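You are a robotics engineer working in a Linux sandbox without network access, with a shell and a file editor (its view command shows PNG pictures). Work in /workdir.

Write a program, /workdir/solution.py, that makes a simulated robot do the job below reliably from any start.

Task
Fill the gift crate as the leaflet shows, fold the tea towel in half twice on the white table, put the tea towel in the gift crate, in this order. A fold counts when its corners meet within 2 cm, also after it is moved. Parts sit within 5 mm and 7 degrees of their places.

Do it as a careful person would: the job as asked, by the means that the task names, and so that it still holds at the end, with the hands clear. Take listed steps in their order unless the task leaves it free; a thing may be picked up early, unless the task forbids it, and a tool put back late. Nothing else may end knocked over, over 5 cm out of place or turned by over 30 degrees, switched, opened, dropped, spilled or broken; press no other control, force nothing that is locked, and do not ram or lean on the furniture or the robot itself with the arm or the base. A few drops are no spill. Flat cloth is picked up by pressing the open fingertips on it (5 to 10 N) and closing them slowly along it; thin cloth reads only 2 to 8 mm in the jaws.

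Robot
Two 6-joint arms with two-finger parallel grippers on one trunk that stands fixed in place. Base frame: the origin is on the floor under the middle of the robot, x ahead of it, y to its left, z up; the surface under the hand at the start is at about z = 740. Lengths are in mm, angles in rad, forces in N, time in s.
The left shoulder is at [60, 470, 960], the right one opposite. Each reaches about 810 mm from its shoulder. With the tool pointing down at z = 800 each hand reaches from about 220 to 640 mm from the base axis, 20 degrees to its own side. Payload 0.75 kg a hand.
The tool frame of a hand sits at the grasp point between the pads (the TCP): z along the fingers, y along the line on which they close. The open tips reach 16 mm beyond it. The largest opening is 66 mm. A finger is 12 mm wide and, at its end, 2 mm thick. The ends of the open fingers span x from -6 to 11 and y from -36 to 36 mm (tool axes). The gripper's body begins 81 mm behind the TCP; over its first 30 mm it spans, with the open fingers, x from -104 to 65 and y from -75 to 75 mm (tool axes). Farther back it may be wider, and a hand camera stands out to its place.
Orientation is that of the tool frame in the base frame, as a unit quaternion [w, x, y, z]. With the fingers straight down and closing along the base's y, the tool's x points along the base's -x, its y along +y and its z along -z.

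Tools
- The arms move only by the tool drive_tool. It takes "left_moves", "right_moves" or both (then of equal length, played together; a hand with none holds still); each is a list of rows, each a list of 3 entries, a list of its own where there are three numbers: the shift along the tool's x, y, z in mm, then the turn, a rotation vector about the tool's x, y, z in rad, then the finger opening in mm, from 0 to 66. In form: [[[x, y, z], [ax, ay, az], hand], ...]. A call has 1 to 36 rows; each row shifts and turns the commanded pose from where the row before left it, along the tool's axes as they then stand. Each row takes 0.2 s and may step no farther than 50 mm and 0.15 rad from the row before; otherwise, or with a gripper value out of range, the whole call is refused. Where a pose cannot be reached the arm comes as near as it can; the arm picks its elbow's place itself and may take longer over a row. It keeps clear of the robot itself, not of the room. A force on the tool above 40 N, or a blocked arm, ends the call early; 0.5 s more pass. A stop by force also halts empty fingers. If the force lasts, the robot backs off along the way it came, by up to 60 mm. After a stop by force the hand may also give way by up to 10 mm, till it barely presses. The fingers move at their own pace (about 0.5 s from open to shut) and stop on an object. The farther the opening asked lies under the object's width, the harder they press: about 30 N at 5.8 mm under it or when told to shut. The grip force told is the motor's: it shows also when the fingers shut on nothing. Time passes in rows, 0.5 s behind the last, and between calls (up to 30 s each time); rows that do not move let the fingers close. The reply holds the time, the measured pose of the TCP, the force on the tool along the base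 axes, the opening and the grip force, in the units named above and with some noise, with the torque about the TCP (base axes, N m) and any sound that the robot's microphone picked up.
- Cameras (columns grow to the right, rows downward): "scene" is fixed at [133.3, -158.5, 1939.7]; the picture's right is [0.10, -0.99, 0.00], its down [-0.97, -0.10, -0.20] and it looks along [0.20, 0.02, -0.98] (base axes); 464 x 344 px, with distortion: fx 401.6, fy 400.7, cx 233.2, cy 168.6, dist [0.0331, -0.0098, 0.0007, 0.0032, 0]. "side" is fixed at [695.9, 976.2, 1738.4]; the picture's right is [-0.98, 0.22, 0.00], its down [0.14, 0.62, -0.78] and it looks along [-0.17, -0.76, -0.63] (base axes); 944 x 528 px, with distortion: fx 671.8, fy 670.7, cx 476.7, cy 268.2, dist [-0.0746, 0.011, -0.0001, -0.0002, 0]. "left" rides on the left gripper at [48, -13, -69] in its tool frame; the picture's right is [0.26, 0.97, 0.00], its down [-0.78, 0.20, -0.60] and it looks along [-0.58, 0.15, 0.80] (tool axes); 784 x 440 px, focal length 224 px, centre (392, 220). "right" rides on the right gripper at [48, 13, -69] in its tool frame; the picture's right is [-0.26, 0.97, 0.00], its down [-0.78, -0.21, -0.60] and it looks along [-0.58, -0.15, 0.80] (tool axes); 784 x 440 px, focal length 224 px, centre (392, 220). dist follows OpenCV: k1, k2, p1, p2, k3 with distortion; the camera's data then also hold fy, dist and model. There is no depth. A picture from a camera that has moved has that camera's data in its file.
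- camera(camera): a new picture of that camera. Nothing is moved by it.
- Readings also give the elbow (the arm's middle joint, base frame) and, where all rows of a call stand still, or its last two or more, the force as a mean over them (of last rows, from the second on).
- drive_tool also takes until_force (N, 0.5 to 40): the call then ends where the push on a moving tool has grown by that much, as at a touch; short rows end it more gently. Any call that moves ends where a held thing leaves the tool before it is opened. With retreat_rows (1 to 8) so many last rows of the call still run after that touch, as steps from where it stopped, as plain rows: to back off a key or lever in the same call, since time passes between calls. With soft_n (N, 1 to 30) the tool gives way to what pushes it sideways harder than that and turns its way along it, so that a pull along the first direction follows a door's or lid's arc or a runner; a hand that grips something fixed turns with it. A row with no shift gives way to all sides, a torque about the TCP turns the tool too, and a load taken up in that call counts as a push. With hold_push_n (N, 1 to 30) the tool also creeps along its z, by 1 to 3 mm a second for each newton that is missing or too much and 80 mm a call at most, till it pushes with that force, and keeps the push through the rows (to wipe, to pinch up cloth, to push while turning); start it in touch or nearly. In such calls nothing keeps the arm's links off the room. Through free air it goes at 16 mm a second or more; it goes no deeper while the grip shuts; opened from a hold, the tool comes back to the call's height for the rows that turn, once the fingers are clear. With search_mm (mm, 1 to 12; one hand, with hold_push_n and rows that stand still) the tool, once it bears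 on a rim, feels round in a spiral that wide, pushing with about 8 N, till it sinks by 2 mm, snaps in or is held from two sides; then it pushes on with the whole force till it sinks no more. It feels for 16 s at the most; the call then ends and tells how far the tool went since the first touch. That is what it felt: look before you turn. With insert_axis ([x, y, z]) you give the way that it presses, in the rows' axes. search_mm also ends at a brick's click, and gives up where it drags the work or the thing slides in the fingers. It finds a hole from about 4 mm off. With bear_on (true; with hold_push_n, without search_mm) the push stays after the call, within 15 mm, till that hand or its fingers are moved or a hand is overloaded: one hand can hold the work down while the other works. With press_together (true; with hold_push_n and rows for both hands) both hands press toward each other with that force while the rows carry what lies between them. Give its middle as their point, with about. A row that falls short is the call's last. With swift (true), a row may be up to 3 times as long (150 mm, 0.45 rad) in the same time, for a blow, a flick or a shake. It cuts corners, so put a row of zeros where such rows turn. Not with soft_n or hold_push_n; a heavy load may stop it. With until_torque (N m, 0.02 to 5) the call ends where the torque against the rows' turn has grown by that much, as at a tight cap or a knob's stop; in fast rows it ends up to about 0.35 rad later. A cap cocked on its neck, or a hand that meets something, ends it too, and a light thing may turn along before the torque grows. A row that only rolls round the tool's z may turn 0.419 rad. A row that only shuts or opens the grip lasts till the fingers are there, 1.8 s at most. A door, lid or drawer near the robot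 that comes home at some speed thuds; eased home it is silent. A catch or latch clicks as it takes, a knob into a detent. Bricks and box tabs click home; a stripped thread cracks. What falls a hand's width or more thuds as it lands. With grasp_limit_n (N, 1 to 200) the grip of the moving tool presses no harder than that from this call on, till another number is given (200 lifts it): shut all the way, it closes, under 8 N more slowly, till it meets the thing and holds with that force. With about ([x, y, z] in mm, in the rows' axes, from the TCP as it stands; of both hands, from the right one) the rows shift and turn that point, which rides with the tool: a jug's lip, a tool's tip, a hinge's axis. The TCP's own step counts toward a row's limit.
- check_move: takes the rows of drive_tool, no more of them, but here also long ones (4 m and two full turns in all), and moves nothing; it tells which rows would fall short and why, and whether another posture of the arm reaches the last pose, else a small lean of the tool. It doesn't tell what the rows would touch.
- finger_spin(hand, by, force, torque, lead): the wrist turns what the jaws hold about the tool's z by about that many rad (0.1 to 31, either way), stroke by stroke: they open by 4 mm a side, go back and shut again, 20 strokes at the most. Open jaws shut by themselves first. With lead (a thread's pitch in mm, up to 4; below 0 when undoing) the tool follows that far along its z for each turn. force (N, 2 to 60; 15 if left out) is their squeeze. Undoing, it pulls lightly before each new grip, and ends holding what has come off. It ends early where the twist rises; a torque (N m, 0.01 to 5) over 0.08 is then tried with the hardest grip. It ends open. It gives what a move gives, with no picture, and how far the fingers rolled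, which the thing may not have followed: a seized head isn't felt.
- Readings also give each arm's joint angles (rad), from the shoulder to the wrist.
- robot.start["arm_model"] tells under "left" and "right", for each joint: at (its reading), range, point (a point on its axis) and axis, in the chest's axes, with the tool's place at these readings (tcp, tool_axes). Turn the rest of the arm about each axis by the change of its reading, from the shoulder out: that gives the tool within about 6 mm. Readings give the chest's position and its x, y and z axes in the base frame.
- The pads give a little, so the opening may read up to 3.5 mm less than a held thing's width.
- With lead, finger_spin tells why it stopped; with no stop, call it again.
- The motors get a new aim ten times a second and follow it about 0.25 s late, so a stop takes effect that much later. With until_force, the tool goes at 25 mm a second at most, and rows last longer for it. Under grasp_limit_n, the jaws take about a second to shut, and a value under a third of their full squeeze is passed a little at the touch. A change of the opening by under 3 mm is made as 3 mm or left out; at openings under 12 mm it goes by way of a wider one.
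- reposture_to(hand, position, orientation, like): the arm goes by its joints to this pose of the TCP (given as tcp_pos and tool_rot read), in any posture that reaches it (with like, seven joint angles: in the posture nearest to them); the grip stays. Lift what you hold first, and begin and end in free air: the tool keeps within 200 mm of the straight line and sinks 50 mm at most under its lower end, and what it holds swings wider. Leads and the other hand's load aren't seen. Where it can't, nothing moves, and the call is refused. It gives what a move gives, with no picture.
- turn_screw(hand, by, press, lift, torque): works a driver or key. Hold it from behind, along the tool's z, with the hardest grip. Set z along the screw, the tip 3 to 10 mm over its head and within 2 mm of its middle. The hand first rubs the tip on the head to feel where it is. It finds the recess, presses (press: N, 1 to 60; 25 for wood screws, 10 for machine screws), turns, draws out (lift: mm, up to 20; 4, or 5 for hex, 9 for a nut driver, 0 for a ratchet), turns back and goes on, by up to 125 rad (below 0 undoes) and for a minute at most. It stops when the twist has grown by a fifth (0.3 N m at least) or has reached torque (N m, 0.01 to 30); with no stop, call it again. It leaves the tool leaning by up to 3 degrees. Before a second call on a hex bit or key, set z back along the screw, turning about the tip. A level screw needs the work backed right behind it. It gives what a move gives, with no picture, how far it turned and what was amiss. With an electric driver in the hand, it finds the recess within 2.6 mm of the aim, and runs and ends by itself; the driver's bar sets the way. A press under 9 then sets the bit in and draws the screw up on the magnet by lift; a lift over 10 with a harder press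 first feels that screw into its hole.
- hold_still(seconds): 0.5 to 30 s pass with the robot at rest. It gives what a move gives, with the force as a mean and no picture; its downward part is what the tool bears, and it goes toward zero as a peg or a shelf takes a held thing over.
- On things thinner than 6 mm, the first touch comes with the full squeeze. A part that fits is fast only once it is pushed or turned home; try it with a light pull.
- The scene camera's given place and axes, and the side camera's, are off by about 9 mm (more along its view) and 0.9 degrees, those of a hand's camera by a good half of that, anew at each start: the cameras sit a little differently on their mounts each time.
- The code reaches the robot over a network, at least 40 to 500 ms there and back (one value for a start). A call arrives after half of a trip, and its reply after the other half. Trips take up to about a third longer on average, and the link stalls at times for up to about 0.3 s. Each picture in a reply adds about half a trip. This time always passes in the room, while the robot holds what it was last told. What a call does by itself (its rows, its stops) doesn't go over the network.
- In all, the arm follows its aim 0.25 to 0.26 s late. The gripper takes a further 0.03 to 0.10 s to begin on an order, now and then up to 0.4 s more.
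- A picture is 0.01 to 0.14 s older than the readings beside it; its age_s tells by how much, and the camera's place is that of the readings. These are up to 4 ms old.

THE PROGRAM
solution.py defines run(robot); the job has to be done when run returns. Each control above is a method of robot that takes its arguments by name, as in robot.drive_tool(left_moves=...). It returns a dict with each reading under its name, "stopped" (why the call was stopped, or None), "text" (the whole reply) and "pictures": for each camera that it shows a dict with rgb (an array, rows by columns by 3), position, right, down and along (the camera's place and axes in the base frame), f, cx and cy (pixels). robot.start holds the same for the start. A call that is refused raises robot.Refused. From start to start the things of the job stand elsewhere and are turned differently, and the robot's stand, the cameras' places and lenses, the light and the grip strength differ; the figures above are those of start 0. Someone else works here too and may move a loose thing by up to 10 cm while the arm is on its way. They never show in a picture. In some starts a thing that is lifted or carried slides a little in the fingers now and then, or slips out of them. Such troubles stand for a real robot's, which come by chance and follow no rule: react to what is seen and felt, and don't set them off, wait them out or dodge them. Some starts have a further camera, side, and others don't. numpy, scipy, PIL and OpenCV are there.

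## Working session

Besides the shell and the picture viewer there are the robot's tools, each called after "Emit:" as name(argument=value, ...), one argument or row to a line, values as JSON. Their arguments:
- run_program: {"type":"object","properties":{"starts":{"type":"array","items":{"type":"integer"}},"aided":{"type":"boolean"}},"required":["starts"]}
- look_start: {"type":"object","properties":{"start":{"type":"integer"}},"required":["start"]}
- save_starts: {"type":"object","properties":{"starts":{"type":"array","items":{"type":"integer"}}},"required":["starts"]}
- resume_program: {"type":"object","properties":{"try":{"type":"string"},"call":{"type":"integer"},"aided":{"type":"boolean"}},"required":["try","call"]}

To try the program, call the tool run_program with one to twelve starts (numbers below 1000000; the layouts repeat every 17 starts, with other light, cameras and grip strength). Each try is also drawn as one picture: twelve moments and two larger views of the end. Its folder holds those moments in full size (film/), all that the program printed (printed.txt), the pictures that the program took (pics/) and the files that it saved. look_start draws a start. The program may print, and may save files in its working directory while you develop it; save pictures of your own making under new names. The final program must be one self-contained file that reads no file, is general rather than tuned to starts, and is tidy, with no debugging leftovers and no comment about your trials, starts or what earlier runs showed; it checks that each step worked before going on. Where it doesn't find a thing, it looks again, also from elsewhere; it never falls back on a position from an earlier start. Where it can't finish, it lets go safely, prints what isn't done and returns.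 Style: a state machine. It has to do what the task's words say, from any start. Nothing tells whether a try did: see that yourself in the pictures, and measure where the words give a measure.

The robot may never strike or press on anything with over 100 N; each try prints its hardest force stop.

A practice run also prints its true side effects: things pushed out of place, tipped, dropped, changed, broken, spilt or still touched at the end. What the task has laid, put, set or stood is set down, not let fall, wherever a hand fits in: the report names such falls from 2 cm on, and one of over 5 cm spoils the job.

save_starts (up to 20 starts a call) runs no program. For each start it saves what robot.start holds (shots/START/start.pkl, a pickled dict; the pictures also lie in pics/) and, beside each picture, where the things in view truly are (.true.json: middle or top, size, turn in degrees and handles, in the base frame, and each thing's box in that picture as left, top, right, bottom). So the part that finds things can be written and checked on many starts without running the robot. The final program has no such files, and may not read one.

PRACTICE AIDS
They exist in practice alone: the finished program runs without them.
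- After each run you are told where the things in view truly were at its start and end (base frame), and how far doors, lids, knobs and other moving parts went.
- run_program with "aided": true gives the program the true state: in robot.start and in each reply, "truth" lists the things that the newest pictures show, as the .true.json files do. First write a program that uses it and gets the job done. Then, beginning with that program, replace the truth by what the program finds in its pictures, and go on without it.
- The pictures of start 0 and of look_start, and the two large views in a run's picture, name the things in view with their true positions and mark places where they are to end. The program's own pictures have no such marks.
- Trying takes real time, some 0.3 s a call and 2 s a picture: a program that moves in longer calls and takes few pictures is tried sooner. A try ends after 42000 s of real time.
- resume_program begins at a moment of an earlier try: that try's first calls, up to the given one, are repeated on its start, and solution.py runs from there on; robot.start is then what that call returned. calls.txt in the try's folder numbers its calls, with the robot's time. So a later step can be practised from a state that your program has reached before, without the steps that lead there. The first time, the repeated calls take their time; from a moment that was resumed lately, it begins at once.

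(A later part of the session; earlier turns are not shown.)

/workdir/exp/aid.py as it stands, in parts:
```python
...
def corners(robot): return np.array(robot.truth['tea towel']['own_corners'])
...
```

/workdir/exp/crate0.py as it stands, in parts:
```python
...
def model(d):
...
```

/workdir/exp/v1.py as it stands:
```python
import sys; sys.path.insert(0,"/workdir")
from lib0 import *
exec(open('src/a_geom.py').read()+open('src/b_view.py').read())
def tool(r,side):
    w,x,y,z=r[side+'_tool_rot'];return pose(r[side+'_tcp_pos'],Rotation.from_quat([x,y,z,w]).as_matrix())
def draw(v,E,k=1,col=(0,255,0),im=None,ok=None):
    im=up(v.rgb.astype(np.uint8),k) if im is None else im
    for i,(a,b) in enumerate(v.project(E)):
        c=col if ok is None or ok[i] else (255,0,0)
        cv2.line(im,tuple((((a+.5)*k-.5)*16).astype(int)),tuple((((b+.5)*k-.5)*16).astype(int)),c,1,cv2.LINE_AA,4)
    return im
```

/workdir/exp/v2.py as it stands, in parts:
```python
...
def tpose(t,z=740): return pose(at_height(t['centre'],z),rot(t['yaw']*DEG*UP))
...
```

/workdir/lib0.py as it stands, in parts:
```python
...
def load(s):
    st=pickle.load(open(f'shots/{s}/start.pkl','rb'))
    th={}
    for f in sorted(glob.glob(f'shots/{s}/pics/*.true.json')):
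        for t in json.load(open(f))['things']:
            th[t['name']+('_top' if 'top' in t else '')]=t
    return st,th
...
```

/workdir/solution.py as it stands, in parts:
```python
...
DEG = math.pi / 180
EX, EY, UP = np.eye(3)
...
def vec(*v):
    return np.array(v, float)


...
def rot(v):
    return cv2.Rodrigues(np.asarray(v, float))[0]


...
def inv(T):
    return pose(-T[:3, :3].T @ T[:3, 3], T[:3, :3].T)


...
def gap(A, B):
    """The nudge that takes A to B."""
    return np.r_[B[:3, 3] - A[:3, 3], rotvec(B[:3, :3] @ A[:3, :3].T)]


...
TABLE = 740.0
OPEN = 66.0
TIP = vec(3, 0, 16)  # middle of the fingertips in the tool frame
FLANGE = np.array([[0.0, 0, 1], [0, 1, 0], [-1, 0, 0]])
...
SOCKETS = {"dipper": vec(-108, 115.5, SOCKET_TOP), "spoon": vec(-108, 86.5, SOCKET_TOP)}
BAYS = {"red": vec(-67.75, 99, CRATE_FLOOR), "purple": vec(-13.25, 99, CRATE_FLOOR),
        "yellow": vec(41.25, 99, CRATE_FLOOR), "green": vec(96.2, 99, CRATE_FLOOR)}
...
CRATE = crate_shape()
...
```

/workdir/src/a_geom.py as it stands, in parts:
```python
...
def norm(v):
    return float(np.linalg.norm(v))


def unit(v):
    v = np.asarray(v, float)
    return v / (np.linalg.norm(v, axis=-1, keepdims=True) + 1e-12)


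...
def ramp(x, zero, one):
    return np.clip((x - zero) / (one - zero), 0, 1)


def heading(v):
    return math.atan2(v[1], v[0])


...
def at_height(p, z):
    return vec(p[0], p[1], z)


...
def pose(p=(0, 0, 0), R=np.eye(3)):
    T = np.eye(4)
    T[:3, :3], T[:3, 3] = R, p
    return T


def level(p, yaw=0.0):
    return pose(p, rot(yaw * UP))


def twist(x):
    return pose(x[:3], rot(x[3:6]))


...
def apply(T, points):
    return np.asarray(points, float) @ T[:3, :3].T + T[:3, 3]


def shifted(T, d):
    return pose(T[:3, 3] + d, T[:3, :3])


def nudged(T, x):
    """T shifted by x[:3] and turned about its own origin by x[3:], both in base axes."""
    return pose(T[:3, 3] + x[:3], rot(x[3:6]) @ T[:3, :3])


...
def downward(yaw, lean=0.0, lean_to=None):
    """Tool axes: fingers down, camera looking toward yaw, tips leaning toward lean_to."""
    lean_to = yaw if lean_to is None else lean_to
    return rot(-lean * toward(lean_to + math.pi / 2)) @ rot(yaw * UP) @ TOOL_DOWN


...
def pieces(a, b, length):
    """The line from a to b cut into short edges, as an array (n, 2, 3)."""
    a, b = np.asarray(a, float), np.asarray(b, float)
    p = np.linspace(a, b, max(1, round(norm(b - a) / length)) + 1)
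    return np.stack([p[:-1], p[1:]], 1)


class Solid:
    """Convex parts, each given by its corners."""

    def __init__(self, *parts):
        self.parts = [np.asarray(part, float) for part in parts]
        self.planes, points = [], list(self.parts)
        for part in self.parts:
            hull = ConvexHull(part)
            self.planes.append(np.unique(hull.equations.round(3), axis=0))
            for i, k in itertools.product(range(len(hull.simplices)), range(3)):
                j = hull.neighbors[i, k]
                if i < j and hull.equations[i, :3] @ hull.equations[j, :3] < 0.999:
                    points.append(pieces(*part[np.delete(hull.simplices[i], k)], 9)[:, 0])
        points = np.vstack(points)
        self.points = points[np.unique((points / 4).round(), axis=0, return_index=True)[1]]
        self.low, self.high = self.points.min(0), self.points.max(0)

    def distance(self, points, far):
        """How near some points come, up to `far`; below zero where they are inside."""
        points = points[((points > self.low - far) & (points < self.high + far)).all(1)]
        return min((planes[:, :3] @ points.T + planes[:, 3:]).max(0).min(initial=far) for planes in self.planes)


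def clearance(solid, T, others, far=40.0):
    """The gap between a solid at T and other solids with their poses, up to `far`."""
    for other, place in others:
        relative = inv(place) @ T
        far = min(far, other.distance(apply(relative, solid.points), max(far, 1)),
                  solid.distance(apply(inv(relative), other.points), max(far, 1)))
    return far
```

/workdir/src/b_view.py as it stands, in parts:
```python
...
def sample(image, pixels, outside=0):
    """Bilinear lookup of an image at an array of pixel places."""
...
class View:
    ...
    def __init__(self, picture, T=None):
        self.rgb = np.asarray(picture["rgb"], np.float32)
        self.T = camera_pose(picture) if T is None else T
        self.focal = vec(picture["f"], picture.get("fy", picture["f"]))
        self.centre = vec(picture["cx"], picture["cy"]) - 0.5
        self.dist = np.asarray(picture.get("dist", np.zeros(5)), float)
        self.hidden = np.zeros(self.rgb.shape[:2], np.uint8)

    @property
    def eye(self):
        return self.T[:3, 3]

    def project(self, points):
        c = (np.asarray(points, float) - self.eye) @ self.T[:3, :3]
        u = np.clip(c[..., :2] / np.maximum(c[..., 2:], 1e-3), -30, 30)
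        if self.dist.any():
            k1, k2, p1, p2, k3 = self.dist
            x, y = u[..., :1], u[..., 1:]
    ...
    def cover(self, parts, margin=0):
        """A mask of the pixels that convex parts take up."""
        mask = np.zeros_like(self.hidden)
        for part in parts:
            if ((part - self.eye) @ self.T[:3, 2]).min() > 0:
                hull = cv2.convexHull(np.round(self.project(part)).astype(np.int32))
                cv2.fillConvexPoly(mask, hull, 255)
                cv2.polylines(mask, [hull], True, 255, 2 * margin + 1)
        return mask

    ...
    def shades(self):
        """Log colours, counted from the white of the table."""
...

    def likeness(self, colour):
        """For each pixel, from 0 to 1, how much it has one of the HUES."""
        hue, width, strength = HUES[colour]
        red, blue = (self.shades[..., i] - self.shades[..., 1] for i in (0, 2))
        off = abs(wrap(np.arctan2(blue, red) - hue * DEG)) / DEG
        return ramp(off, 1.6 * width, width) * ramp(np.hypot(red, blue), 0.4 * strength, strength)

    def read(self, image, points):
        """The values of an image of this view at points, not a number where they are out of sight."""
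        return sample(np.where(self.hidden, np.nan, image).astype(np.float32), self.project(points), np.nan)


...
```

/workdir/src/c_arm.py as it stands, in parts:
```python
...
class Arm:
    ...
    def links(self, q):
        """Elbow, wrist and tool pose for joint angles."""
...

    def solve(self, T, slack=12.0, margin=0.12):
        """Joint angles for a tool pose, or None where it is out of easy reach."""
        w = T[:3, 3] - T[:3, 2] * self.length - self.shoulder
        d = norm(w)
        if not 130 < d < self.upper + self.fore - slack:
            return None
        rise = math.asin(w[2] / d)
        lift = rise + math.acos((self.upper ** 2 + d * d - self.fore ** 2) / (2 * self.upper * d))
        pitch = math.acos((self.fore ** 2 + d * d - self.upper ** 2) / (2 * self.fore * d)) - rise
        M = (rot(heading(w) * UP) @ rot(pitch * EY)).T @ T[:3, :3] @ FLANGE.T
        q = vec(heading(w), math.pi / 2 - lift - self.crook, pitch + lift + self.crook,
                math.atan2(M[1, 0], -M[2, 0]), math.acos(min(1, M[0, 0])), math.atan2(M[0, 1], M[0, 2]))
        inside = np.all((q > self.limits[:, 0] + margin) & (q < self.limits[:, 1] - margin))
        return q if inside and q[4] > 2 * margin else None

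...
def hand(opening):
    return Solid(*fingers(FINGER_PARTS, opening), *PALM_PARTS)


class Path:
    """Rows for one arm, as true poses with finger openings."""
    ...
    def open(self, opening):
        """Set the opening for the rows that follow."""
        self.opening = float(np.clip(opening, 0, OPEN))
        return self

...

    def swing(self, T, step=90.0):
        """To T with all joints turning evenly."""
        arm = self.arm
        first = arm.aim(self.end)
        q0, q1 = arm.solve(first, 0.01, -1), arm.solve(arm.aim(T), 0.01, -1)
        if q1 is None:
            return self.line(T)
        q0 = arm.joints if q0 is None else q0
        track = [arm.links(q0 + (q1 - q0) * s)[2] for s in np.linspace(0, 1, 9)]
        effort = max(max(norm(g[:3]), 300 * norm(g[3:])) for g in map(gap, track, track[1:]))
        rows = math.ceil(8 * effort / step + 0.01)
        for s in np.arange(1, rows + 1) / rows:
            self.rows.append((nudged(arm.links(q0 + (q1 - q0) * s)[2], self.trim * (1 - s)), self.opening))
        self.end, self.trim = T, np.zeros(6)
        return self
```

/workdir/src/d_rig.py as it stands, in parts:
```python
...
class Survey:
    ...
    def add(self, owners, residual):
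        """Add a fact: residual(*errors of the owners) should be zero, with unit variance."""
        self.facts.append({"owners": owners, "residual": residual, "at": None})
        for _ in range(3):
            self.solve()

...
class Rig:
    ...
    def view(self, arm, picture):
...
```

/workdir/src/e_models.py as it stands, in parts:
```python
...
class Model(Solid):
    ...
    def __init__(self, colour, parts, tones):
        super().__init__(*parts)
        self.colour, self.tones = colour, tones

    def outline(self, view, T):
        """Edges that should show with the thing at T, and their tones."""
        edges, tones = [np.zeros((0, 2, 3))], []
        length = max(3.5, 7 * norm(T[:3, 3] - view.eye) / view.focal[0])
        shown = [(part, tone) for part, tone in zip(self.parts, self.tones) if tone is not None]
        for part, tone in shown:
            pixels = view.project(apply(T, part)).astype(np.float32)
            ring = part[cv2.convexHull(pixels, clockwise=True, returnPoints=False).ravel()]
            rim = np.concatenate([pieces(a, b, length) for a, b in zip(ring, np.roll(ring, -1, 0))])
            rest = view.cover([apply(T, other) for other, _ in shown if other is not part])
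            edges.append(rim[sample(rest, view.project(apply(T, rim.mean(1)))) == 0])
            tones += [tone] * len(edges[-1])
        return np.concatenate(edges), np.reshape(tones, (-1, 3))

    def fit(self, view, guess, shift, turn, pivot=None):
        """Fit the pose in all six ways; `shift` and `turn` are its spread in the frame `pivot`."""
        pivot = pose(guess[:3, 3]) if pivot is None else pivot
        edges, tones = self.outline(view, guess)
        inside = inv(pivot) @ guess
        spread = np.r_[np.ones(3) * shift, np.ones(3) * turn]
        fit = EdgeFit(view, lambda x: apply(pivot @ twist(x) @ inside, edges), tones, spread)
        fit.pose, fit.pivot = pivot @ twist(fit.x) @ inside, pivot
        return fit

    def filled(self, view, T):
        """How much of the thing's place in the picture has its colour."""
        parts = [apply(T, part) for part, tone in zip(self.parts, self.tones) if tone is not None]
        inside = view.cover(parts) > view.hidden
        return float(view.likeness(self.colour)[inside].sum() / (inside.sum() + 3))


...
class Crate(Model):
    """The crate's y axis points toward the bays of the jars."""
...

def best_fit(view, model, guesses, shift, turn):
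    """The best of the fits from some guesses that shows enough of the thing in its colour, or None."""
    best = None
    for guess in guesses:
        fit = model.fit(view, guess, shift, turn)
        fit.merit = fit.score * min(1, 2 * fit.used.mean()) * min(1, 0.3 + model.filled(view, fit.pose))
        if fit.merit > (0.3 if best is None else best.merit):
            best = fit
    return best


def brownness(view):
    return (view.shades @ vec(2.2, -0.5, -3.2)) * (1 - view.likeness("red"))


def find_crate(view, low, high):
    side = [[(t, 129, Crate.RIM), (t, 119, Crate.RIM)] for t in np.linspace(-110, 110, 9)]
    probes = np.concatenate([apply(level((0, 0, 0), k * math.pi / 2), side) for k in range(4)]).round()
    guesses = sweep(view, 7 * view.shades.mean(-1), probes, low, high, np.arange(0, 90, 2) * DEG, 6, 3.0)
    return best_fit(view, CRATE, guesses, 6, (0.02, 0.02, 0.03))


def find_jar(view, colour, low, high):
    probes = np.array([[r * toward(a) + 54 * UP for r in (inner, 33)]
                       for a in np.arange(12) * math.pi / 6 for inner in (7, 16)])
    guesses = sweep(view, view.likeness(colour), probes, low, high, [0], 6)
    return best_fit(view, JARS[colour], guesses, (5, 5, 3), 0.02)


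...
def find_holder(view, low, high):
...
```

View /workdir/tmp/a.png

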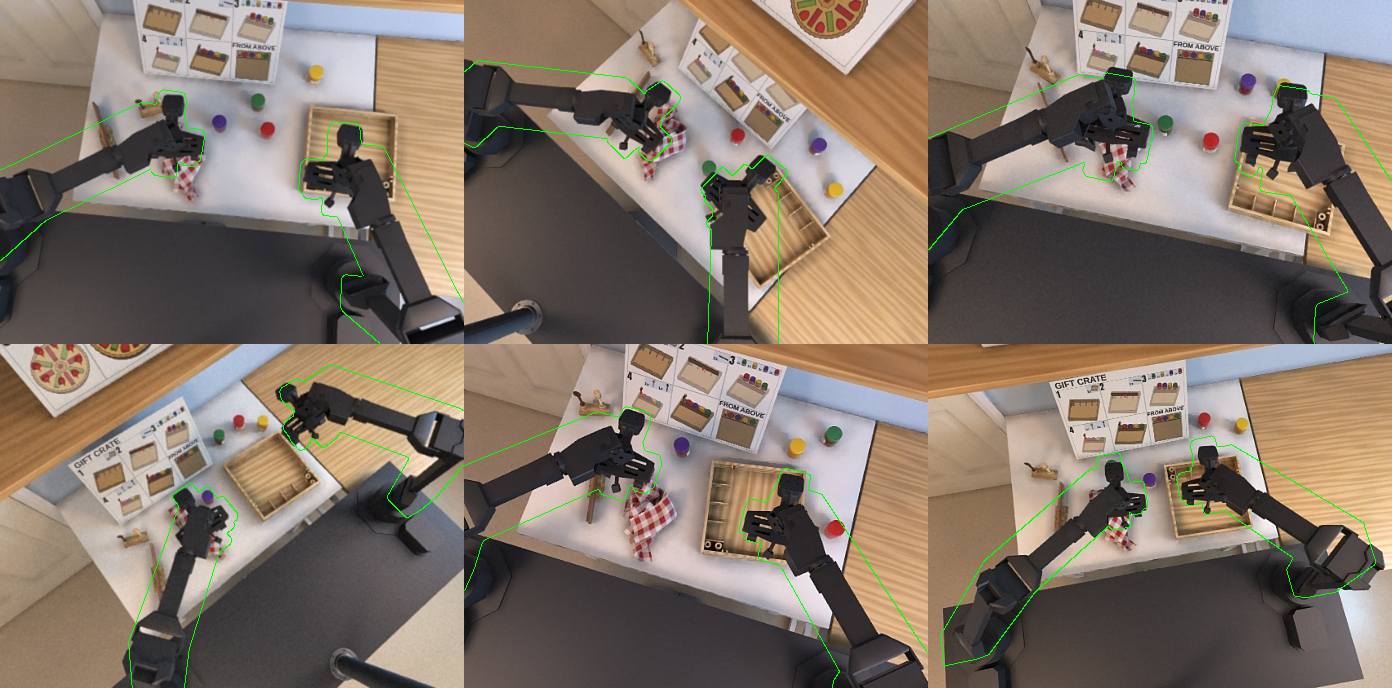

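```bash
cd /workdir && python3 - <<'E'
def sub(f,a,b,c=1):
    s=open(f).read(); assert a in s,(f,a); open(f,'w').write(s.replace(a,b))
def cut(f,a,b,new):
    s=open(f).read(); i=s.index(a); j=s.index(b,i) if b else len(s); open(f,'w').write(s[:i]+new+s[j:])
open('ed.py','w').write('''def sub(f,a,b):
    f='/workdir/src/'+f+'.py' if '.' not in f else f
    s=open(f).read(); assert a in s,(f,a); open(f,'w').write(s.replace(a,b))
def cut(f,a,b,new):
    "replace from a up to (not including) b; b=None: to the end"
    f='/workdir/src/'+f+'.py' if '.' not in f else f
    s=open(f).read(); i=s.index(a); j=s.index(b,i+1) if b else len(s); open(f,'w').write(s[:i]+new+s[j:])
''')
from ed import *
cut('a_geom','class Solid:','    def distance','''class Solid:
    """Convex parts, each given by its corners."""

    def __init__(self, *parts):
        self.parts = [np.asarray(part, float) for part in parts]
        self.planes, self.ridges, self.flanks = [], [], []
        for part in self.parts:
            hull = ConvexHull(part)
            bends = [(i, j, k) for (i, k), j in np.ndenumerate(hull.neighbors)
                     if i < j and hull.equations[i, :3] @ hull.equations[j, :3] < 0.9999]
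            self.planes.append(np.unique(hull.equations.round(4), axis=0))
            self.ridges.append(np.array([part[np.delete(hull.simplices[i], k)] for i, _, k in bends]))
            self.flanks.append(np.array([hull.equations[[i, j]] for i, j, _ in bends]))
        points = np.vstack(self.parts + [pieces(a, b, 9)[:, 0] for a, b in np.concatenate(self.ridges)])
        self.points = points[np.unique((points / 4).round(), axis=0, return_index=True)[1]]
        self.low, self.high = points.min(0), points.max(0)

    def silhouette(self, index, eye):
        """The edges that bound a part as seen from the eye, each with the part on its left."""
        facing = self.flanks[index] @ np.r_[eye, 1] > 0
        edges = self.ridges[index][facing[:, 0] != facing[:, 1]]
        side = np.cross(edges[:, 0] - eye, edges[:, 1] - eye) @ (self.parts[index].mean(0) - eye)
        return np.where(side[:, None, None] < 0, edges, edges[:, ::-1])

''')
cut('a_geom','    def distance',None,'''    def distance(self, points, far):
        """How near some points come, up to `far`; below zero where they are inside."""
        points = points[((points > self.low - abs(far)) & (points < self.high + abs(far))).all(1)]
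        if not len(points):
            return far
        return min(far, *((planes[:, :3] @ points.T + planes[:, 3:]).max(0).min() for planes in self.planes))


def clearance(solid, T, others, far=30.0):
    """The gap between a solid at T and other solids with their poses, up to `far`."""
    for other, place in others:
        relative = inv(place) @ T
        points = apply(relative, solid.points)
        if (points.min(0) < other.high + abs(far)).all() and (points.max(0) > other.low - abs(far)).all():
            far = solid.distance(apply(inv(relative), other.points), other.distance(points, far))
    return far
''')
cut('b_view','''            if ((part - self.eye) @ self.T[:3, 2]).min() > 0:''','        return mask','''            depth = (part - self.eye) @ self.T[:3, 2] - 8
            front, back = depth > 0, depth <= 0
            share = depth[front, None] / (depth[front, None] - depth[back])
            cuts = part[front, None] + share[..., None] * (part[back] - part[front, None])
            if front.any():
                pixels = self.project(np.vstack([part[front], cuts.reshape(-1, 3)]))
                hull = cv2.convexHull(np.round(pixels).astype(np.int32))
                cv2.fillConvexPoly(mask, hull, 255)
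                cv2.polylines(mask, [hull], True, 255, 2 * margin + 1)
''')
cut('e_models','        shown = [(part, tone)','        return np.concatenate(edges)','''        for i in self.shown:
            rim = np.concatenate([pieces(a, b, length) for a, b in self.silhouette(i, apply(inv(T), view.eye))])
            rest = view.cover([apply(T, self.parts[j]) for j in self.shown if j != i])
            edges.append(rim[sample(rest, view.project(apply(T, rim.mean(1)))) == 0])
            tones += [self.tones[i]] * len(edges[-1])
''')
sub('e_models','''        self.colour, self.tones = colour, tones
''','''        self.colour, self.tones = colour, tones
        self.shown = [i for i, tone in enumerate(tones) if tone is not None]
''')
sub('e_models','''        parts = [apply(T, part) for part, tone in zip(self.parts, self.tones) if tone is not None]
        inside = view.cover(parts) > view.hidden
''','''        inside = view.cover([apply(T, self.parts[i]) for i in self.shown]) > view.hidden
''')
sub('e_models','''        fit.pose, fit.pivot = pivot @ twist(fit.x) @ inside, pivot
''','''        fit.pose, fit.pivot = pivot @ twist(fit.x) @ inside, pivot
        fit.merit = fit.score * min(1, 0.3 + self.filled(view, fit.pose)) if fit.share else 0.0
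''')
cut('e_models','def best_fit','def brownness','''def best_fit(view, model, guesses, shift, turn, least=0.5):
    """The best of the fits from some guesses, or None if none shows enough of the thing."""
    best = None
    for guess in guesses:
        fit = model.fit(view, guess, shift, turn)
        worth = fit.merit * min(1, 2 * fit.used.mean())
        if worth > least:
            best, least = fit, worth
    return best


''')
sub('e_models','return best_fit(view, CRATE, guesses, 6, (0.02, 0.02, 0.03))','return best_fit(view, CRATE, guesses, 6, 0.03, 0.36)')
sub('e_models',"edges, tones = [np.zeros((0, 2, 3))], []","edges, tones = [], []")
sub('b_view','''    def likeness(self, colour):
        """For each pixel, from 0 to 1, how much it has one of the HUES."""
        hue, width, strength = HUES[colour]
        red, blue = (self.shades[..., i] - self.shades[..., 1] for i in (0, 2))
''','''    def likeness(self, colour, where=...):
        """For each pixel, from 0 to 1, how much it has one of the HUES."""
        (hue, width, strength), shades = HUES[colour], self.shades[where]
        red, blue = (shades[..., i] - shades[..., 1] for i in (0, 2))
''')
sub('e_models',"view.likeness(self.colour)[inside].sum()","view.likeness(self.colour, inside).sum()")

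cut('c_arm','    def solve','    @property\n    def pose','''    def solve(self, T):
        """Joint angles for a tool pose as it is read, or None where it is too far or too near."""
        w = T[:3, 3] - T[:3, 2] * self.length - self.shoulder
        d = norm(w)
        if not 100 < d < self.upper + self.fore:
            return None
        rise = math.asin(w[2] / d)
        lift = rise + math.acos((self.upper ** 2 + d * d - self.fore ** 2) / (2 * self.upper * d))
        pitch = math.acos((self.fore ** 2 + d * d - self.upper ** 2) / (2 * self.fore * d)) - rise
        M = (rot(heading(w) * UP) @ rot(pitch * EY)).T @ T[:3, :3] @ FLANGE.T
        return vec(heading(w), math.pi / 2 - lift - self.crook, pitch + lift + self.crook,
                   math.atan2(M[1, 0], -M[2, 0]), math.acos(min(1, M[0, 0])), math.atan2(M[0, 1], M[0, 2]))

    def foot(self, error):
        return pose(self.shoulder) @ twist(np.r_[error[6:11], 0]) @ pose(-self.shoulder)

    def deviation(self, q, error):
        """The motion that takes the pose read at these joint angles to the true one."""
        return self.foot(error) @ self.links(q + error[:6])[2] @ inv(self.links(q)[2])

    def joints_for(self, T):
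        """The joint readings with which the tool is truly at T, or None."""
        q = self.solve(inv(self.foot(self.error)) @ T)
        return None if q is None else q - self.error[:6]

    def strain(self, T):
        """How awkward it is to hold the tool at T; infinite where it is out of easy reach."""
        q = self.joints_for(T)
        spare = self.upper + self.fore - norm(T[:3, 3] - T[:3, 2] * self.length - self.shoulder - self.error[6:9])
        if q is None or spare < 8 or q[4] < 0.22 or (abs(q - self.limits.mean(1)) > np.ptp(self.limits, 1) / 2 - 0.1).any():
            return math.inf
        return 3 * ramp(spare, 90, 8) ** 2 + 2 * ramp(q[4], 0.7, 0.22) ** 2 + (q[3] / 2) ** 2 + (q[5] / 3) ** 4

    def true(self, reading):
        q = self.solve(reading)
        return self.deviation(self.joints if q is None else q, self.error) @ reading

    def aim(self, T):
        """What must be read for the tool to be truly at T."""
        q = self.joints_for(T)
        return inv(self.deviation(self.joints, self.error)) @ T if q is None else self.links(q)[2]

    def between(self, A, B, step, eased=False):
        """Poses after A up to B, about `step` mm apart, with all joints turning evenly."""
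        q0, q1, foot = self.joints_for(A), self.joints_for(B), self.foot(self.error)

        def at(s):
            if q0 is None or q1 is None:
                return nudged(A, gap(A, B) * s)
            return foot @ self.links(q0 + (q1 - q0) * s + self.error[:6])[2]
        track = [at(s) for s in np.linspace(0, 1, 7)]
        effort = 6 * max(max(norm(g[:3]), 300 * norm(g[3:])) for g in map(gap, track, track[1:]))
        pace = np.ones(math.ceil(effort / step + 0.01))
        pace = np.r_[0.4, pace, 0.4] if eased else pace
        return [at(s) for s in pace.cumsum() / pace.sum()]

''')
cut('c_arm','    def swing',None,'''    def swing(self, T, step=100.0):
        """To T with all joints turning evenly."""
        track, trim = self.arm.between(self.end, T, step, eased=True), self.trim
        for i, place in enumerate(track, 1):
            self.trim = trim * (1 - i / len(track))
            self.add(place)
        return self
''')
E
cat > src/f_plan.py <<'E'


# --------------------------------------------------------------------------
# The parts of the crate as the leaflet shows them, and the ways to hold them
# --------------------------------------------------------------------------

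ROUND = [level((0, 0, 0), k * math.pi / 12) for k in range(24)]
TWOFOLD = ROUND[::12]


class Trouble(Exception):
    """A step did not work."""


class Grip:
    """A tool pose in a part's frame, with the fingertips `depth` beyond a point of the part."""

    def __init__(self, point, yaw, lean, width, cost=0.0, final=True, depth=6.0):
        R = downward(yaw * DEG, lean * DEG)
        self.tool = pose(point - R @ (TIP - depth * UP), R)
        self.width, self.cost, self.final = width, cost, final
        self.wide, self.ajar = min(OPEN, width + 30), width + 7


class Part:
    """`home` is its place in the crate, reached from `entry` mm above; `turns` leave it looking the same."""

    def __init__(self, name, model, home, entry, turns, grips):
        self.name, self.model, self.entry, self.turns = name, model, entry, turns
        self.home = pose(at_height(home, Crate.FLOOR))
        self.grips = [grip for grip in grips if clearance(hand(grip.width + 4), grip.tool, [(model, pose())]) > 0.5]
        self.pose = None  # where it stands, if that is known
        self.arm = self.grip = self.in_hand = None
        self.packed = False


def leaflet_parts():
    """The divider first, then the jars, then the spoon and the dipper."""
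    leans = (-15, 0, 15, 25, 35, 45)
    divider = [Grip((0, 0, 31), 0, lean, 6, abs(lean - 10) / 30, depth=4) for lean in leans]
    divider += [Grip((x, 0, 28), 0, lean, 6, final=False) for x, lean in
                ((-85, 35), (-85, 45), (-85, 55), (-100, 25), (-100, 35), (100, 0), (100, -20))]
    jar = [Grip((0, 0, z), 0, lean, 44, abs(lean - 10) / 30 + z / 20) for lean in leans[1:] + (55,) for z in (42, 50)]
    shaft = [(z, lean) for z in (42, 50) for lean in (45, 55, 65, 90)]
    spoon = [Grip((0, 0, 88), 0, lean, 7, abs(lean - 25) / 30) for lean in leans]
    spoon += [Grip((0, 0, 88), 90, lean, 20, 5 + abs(lean - 25) / 30) for lean in leans]
    spoon += [Grip((0, 0, z), yaw, lean, 7, 1.0) for z, lean in shaft for yaw in range(0, 180, 15)]
    dipper = [Grip((0, 0, 86), 0, lean, 19, abs(lean - 25) / 30) for lean in leans]
    dipper += [Grip((0, 0, z), 0, lean, 7, 1.0, final=False) for z, lean in shaft]
    return ([Part("divider", DIVIDER, (0, Crate.SLOT), 34, TWOFOLD, divider)]
            + [Part(colour + " jar", JARS[colour], bay, 42, ROUND, jar) for colour, bay in Crate.BAYS.items()]
            + [Part("spoon", SPOON, Crate.SOCKETS["spoon"], 28, TWOFOLD, spoon),
               Part("dipper", DIPPER, Crate.SOCKETS["dipper"], 28, ROUND, dipper)])


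# --------------------------------------------------------------------------
# Choosing grips and ways that keep clear of everything
# --------------------------------------------------------------------------

# The table, the robot's own stand and the wall; and the space kept free for the leaflet, which leans back.
ROOM = Solid(box((100, -1100, 600), (900, 600, TABLE)), box((-200, -800, 600), (160, 800, 852)),
             box((815, -1100, 600), (950, 1100, 1500)))
LEAFLET = Solid([(x, y, TABLE + z) for x, z in ((0, 0), (135, 275), (250, 275), (250, 0)) for y in (-290, 360)])
LEAFLET_FOOT = 605.0
MEETINGS = [vec(400, 0, 880), vec(360, -50, 880), vec(360, 50, 880)]


def backed(T, distance):
    return shifted(T, -distance * T[:3, 2])


def cheapest(options):
    """The option whose first entry, its cost, is least."""
    return min(options, key=lambda option: option[0], default=(math.inf, None))


def access(arm, part, T, grip, opening, obstacles):
    """The cost of the easiest way to reach a part at T with a grip, and the part's pose turned to suit it."""
    options = []
    for turned in (T @ turn for turn in part.turns):
        tool = turned @ grip.tool
        cost = arm.strain(tool)
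        if cost < math.inf:
            cost += (arm.strain(shifted(tool, (part.entry + 20) * UP)) + arm.strain(backed(tool, 50))) / 3
            options.append((cost + grip.cost, turned))
    best = (math.inf, None)
    for cost, turned in sorted(options, key=lambda option: option[0]):
        if cost >= best[0]:
            break
        tool = turned @ grip.tool
        room = min(clearance(hand(opening), backed(tool, distance), obstacles, 12) for distance in (0, 25))
        if room > 1:
            best = cheapest([best, (cost + 4 * ramp(room, 12, 1) ** 2, turned)])
    return best


def accesses(arm, part, T, obstacles, placing):
    """(cost, grip, turned pose) for each grip with which the part can be picked at T, or placed there."""
    found = [(*access(arm, part, T, grip, grip.ajar if placing else grip.wide, obstacles), grip)
             for grip in part.grips if grip.final or not placing]
    return sorted(((cost, grip, turned) for cost, turned, grip in found if cost < math.inf), key=lambda o: o[0])


def meeting(part, giver, held, taker, grip):
    """The cost of passing the part from the grip `held` to `grip`, its pose for that, and the taker's turn."""
    best = (math.inf, None, None)
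    giving = [(hand(held.wide), held.tool)]
    places = [(giver.strain(T @ held.tool) + giver.strain(backed(T @ held.tool, 50)) / 3, T)
              for T in (pose(point) @ turn for point in MEETINGS for turn in ROUND)]
    places = [place for place in places if place[0] < 3]
    for turn in part.turns[::2 if part.turns is ROUND else 1]:
        tool = turn @ grip.tool
        room = min(clearance(hand(grip.wide), backed(tool, distance), giving) for distance in (0, 50))
        if room > 12:
            crowding = 3 * ramp(room, 30, 12) ** 2
            best = cheapest([best] + [(crowding + cost + taker.strain(T @ tool) + taker.strain(backed(T @ tool, 60)) / 3,
                                       T, turn) for cost, T in places if crowding + cost < best[0]])
    return best


def handover(part, giver, picks, taker, placings):
    """The cheapest (cost, pick, placing, meeting pose, turn) that joins a pick with a placing."""
    best = (math.inf, None)
    pairs = sorted(itertools.product(picks, placings), key=lambda pair: pair[0][0] + pair[1][0])
    for pick, placing in pairs:
        if pick[0] + placing[0] + 1.5 >= best[0]:
            break
        if norm(apply(pick[1].tool, TIP) - apply(placing[1].tool, TIP)) > 25:
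            cost, T, turn = meeting(part, giver, pick[1], taker, placing[1])
            best = cheapest([best, (cost + pick[0] + placing[0], pick, placing, T, turn)])
    return best


def route(arm, T, opening, load, obstacles):
    """A path to T, lifted as far as is needed to pass the obstacles. `load` is the part in the hand."""
    shape = hand(round(max(arm.width, opening)))

    def room(tool):
        free = clearance(shape, tool, obstacles, 25)
        return free if load is None else clearance(load.model, tool @ load.in_hand, obstacles, free)

    def raised(tool, z):
        inward = unit(at_height(arm.shoulder - tool[:3, 3], 0))
        lifted = [shifted(tool, (z - tool[2, 3]) * (UP + slope * inward)) for slope in (0, 0.4, 1)]
        return next((above for above in lifted if z > tool[2, 3] and arm.strain(above) < math.inf), tool)
    start = arm.goal
    enough, options = min(room(start), room(T)) - 1, []
    for lift in (0, 40, 80, 130, 200):
        z = min(start[2, 3], T[2, 3]) + lift
        stops = [start, raised(start, z), raised(T, z), T]
        least = min(room(tool) for A, B in zip(stops, stops[1:]) for tool in arm.between(A, B, 30))
        options.append((-least, stops))
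        if least >= enough:
            break
    stops, path = cheapest(options)[1], Path(arm).open(opening)
    for A, B in zip(stops, stops[1:]):
        if A is not B:
            path.swing(B, 100 if load is None else 60)
    return path


def gaze(arm, point, distance, yaw=0.0, lean=0.25):
    """A pose from which the hand's camera sees a point past the fingers; yaw counts from the arm's own way."""
    options, way = [], heading(point - arm.shoulder)
    for more_lean, less_yaw in itertools.product((0, 0.15, -0.15, 0.3, 0.45, 0.6, 0.75), (1, 0.5, 0)):
        R = downward(way + yaw * less_yaw, lean + more_lean)
        T = pose(point - R @ (vec(48, 0, -69) + distance * unit((-0.2, 0, 1))), R)
        options.append((arm.strain(T) + 3 * abs(more_lean) + 2 * (1 - less_yaw) + 9 * ramp(T[2, 3], 880, 840), T))
    cost, T = cheapest(options)
    return T if cost < 9 or distance > 700 else gaze(arm, point, distance + 60, yaw, lean)
E
cat > tmp/p1.py <<'E'
exec(open('exp/v2.py').read())
import time,os
JN={'red jar':'rhubarb sauce jar','purple jar':'chia jam jar','yellow jar':'maple syrup jar','green jar':'chutney jar'}
class RB: pass
if not os.path.exists('tmp/lay.pkl'):
  TH={};LAY={}
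  for s in range(20): TH.setdefault(s%17,{}).update(load(s)[1])
  for s in range(17):
    r=RB();r.start,_=load(s);rig=Rig(r);v=rig.view(None,r.start['pictures']['scene']);th=TH[s];C=tpose(th['gift crate'])
    if 'spoon holder' in th: H=tpose(th['spoon holder'])
    else:
      f=find_holder(v,(400,50),(800,520));g=find_jar(v,'green',(240,-600),(800,300));H=level(at_height(f.pose[:3,3]-g.pose[:3,3]+th['chutney jar']['centre'],740),heading(f.pose[:3,0]))
    LAY[s]=dict(C=C,H=H,B=tpose(th['crate divider']),**{k:tpose(th[n]) for k,n in JN.items()})
  pickle.dump(LAY,open('tmp/lay.pkl','wb'))
LAY=pickle.load(open('tmp/lay.pkl','rb'))
r=RB();r.start,_=load(0);rig=Rig(r);L,R=rig.arms
def gs(g): return '%d/%d/w%d'%(apply(g.tool,TIP)[2] if abs(g.tool[0,3])<30 else g.tool[0,3],round(math.acos(-g.tool[2,2])/DEG),g.width)
for s,l in LAY.items():
    parts=leaflet_parts();t0=time.time();out=[]
    for p in parts: p.pose=l['B']@IN_BLOCK if p.name=='divider' else l['H']@IN_HOLDER[p.name] if p.name in IN_HOLDER else l[p.name]
    for p in parts:
        def obs(T): return [(ROOM,pose()),(LEAFLET,pose(EX*max(LEAFLET_FOOT,T[0,3]+40))),(CRATE,l['C']),(BLOCK,l['B']),(HOLDER,l['H'])]+[(q.model,q.pose) for q in parts if q is not p]
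        G=l['C']@p.home;pl=accesses(R,p,G,obs(G),True);pk=accesses(R,p,p.pose,obs(p.pose),False)
        d=cheapest([(a[0]+b[0],a[1]) for a in pk for b in pl if a[1] is b[1]])
        if d[0]<99: out.append('%.1f %s'%(d[0],gs(d[1])))
        else:
            pk=accesses(L,p,p.pose,obs(p.pose),False)
            if 'jar' in p.name: out.append('relay %.1f %.1f'%(cheapest(pk)[0],cheapest(pl)[0]))
            else:
                h=handover(p,L,pk,R,pl);out.append('FAIL %d %d'%(len(pk),len(pl)) if h[0]>99 else '%.1f %s>%s'%(h[0],gs(h[1][1]),gs(h[2][1])))
        p.pose=G
    print(s,' | '.join(out),round(time.time()-t0,1))
E
python3 tmp/p1.py
```

```text
0 2.5 106/20/w6>27/15/w6 | 5.0 36/0/w44 | 7.9 44/15/w44 | 9.3 44/25/w44 | 7.7 44/15/w44 | 6.5 39/65/w7>82/25/w7 | 6.5 39/65/w7>80/25/w19 9.3
1 2.6 103/0/w6>27/35/w6 | 7.2 36/25/w44 | relay 3.2 4.0 | 8.9 44/25/w44 | 9.0 36/25/w44 | 6.3 39/65/w7>82/25/w7 | 6.4 39/65/w7>80/25/w19 4.3
2 2.7 103/0/w6>27/35/w6 | 6.5 36/25/w44 | 6.8 44/15/w44 | 11.4 45/35/w44 | 7.7 44/15/w44 | 5.1 39/65/w7>82/25/w7 | 6.2 39/65/w7>80/25/w19 4.9
3 3.5 106/20/w6>27/15/w6 | 5.0 36/15/w44 | 6.8 44/15/w44 | 9.6 37/35/w44 | relay 3.4 4.2 | 6.1 39/65/w7>82/25/w7 | 6.6 39/65/w7>80/25/w19 5.1
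4 3.1 103/0/w6>27/35/w6 | 7.5 36/25/w44 | 9.5 37/35/w44 | 8.7 36/25/w44 | 7.5 44/15/w44 | 5.2 39/65/w7>82/25/w7 | 6.4 39/65/w7>80/25/w19 6.6
5 3.8 103/0/w6>27/35/w6 | 6.9 36/25/w44 | 10.6 45/35/w44 | 7.3 44/15/w44 | 12.9 45/45/w44 | 13.7 39/65/w7>83/35/w20 | 6.2 39/65/w7>80/25/w19 10.5
6 FAIL 5 0 | 6.6 36/25/w44 | relay 4.3 7.5 | 13.5 45/45/w44 | 14.0 45/45/w44 | 13.2 39/65/w7>83/35/w20 | 7.2 39/65/w7>81/35/w19 4.5
7 3.6 106/20/w6>27/15/w6 | 9.4 45/35/w44 | 7.2 44/15/w44 | 8.6 44/15/w44 | 8.2 44/15/w44 | 5.0 39/65/w7>82/25/w7 | 6.3 39/65/w7>80/25/w19 5.7
8 2.3 106/20/w6>27/25/w6 | 8.1 36/25/w44 | 12.9 45/35/w44 | 8.2 44/15/w44 | 7.3 44/15/w44 | 6.8 39/65/w7>82/25/w7 | 6.1 39/65/w7>80/25/w19 5.6
9 3.0 103/0/w6>27/35/w6 | 7.1 36/15/w44 | 9.6 36/25/w44 | 10.1 37/35/w44 | 7.1 44/0/w44 | 5.7 39/65/w7>82/25/w7 | 6.6 39/65/w7>80/25/w19 5.2
10 2.5 106/20/w6>27/15/w6 | 5.0 36/0/w44 | 9.8 37/35/w44 | 9.1 36/25/w44 | 8.6 44/25/w44 | 6.5 39/65/w7>82/25/w7 | 6.7 39/65/w7>80/25/w19 6.3
11 3.2 103/0/w6>27/35/w6 | 6.0 36/15/w44 | 9.8 37/35/w44 | 7.4 44/15/w44 | relay 4.2 4.4 | 6.1 39/65/w7>82/25/w7 | 6.5 39/65/w7>80/25/w19 5.2
12 3.2 103/0/w6>27/35/w6 | 7.2 36/25/w44 | 8.9 36/25/w44 | 7.5 44/15/w44 | 9.5 45/35/w44 | 6.0 39/65/w7>82/25/w7 | 6.3 39/65/w7>80/25/w19 7.2
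13 2.7 106/20/w6>27/15/w6 | 6.4 36/25/w44 | 9.7 44/25/w44 | 10.1 37/35/w44 | 15.5 46/55/w44 | 6.3 39/65/w7>82/25/w7 | 6.1 39/65/w7>80/25/w19 5.5
14 2.6 106/20/w6>27/15/w6 | 7.2 36/25/w44 | 6.8 44/15/w44 | 7.8 44/15/w44 | 8.6 44/25/w44 | 6.0 39/65/w7>82/25/w7 | 6.3 39/65/w7>80/25/w19 5.6
15 3.1 103/0/w6>27/35/w6 | 4.9 36/0/w44 | relay 3.8 4.5 | 10.5 45/35/w44 | 13.4 45/35/w44 | 5.0 39/65/w7>82/25/w7 | 6.3 39/65/w7>80/25/w19 5.0
16 2.8 103/0/w6>27/35/w6 | 6.5 36/25/w44 | 6.8 44/15/w44 | 7.3 44/15/w44 | 12.8 45/45/w44 | 6.4 39/65/w7>82/25/w7 | 6.1 39/65/w7>80/25/w19 7.2
```

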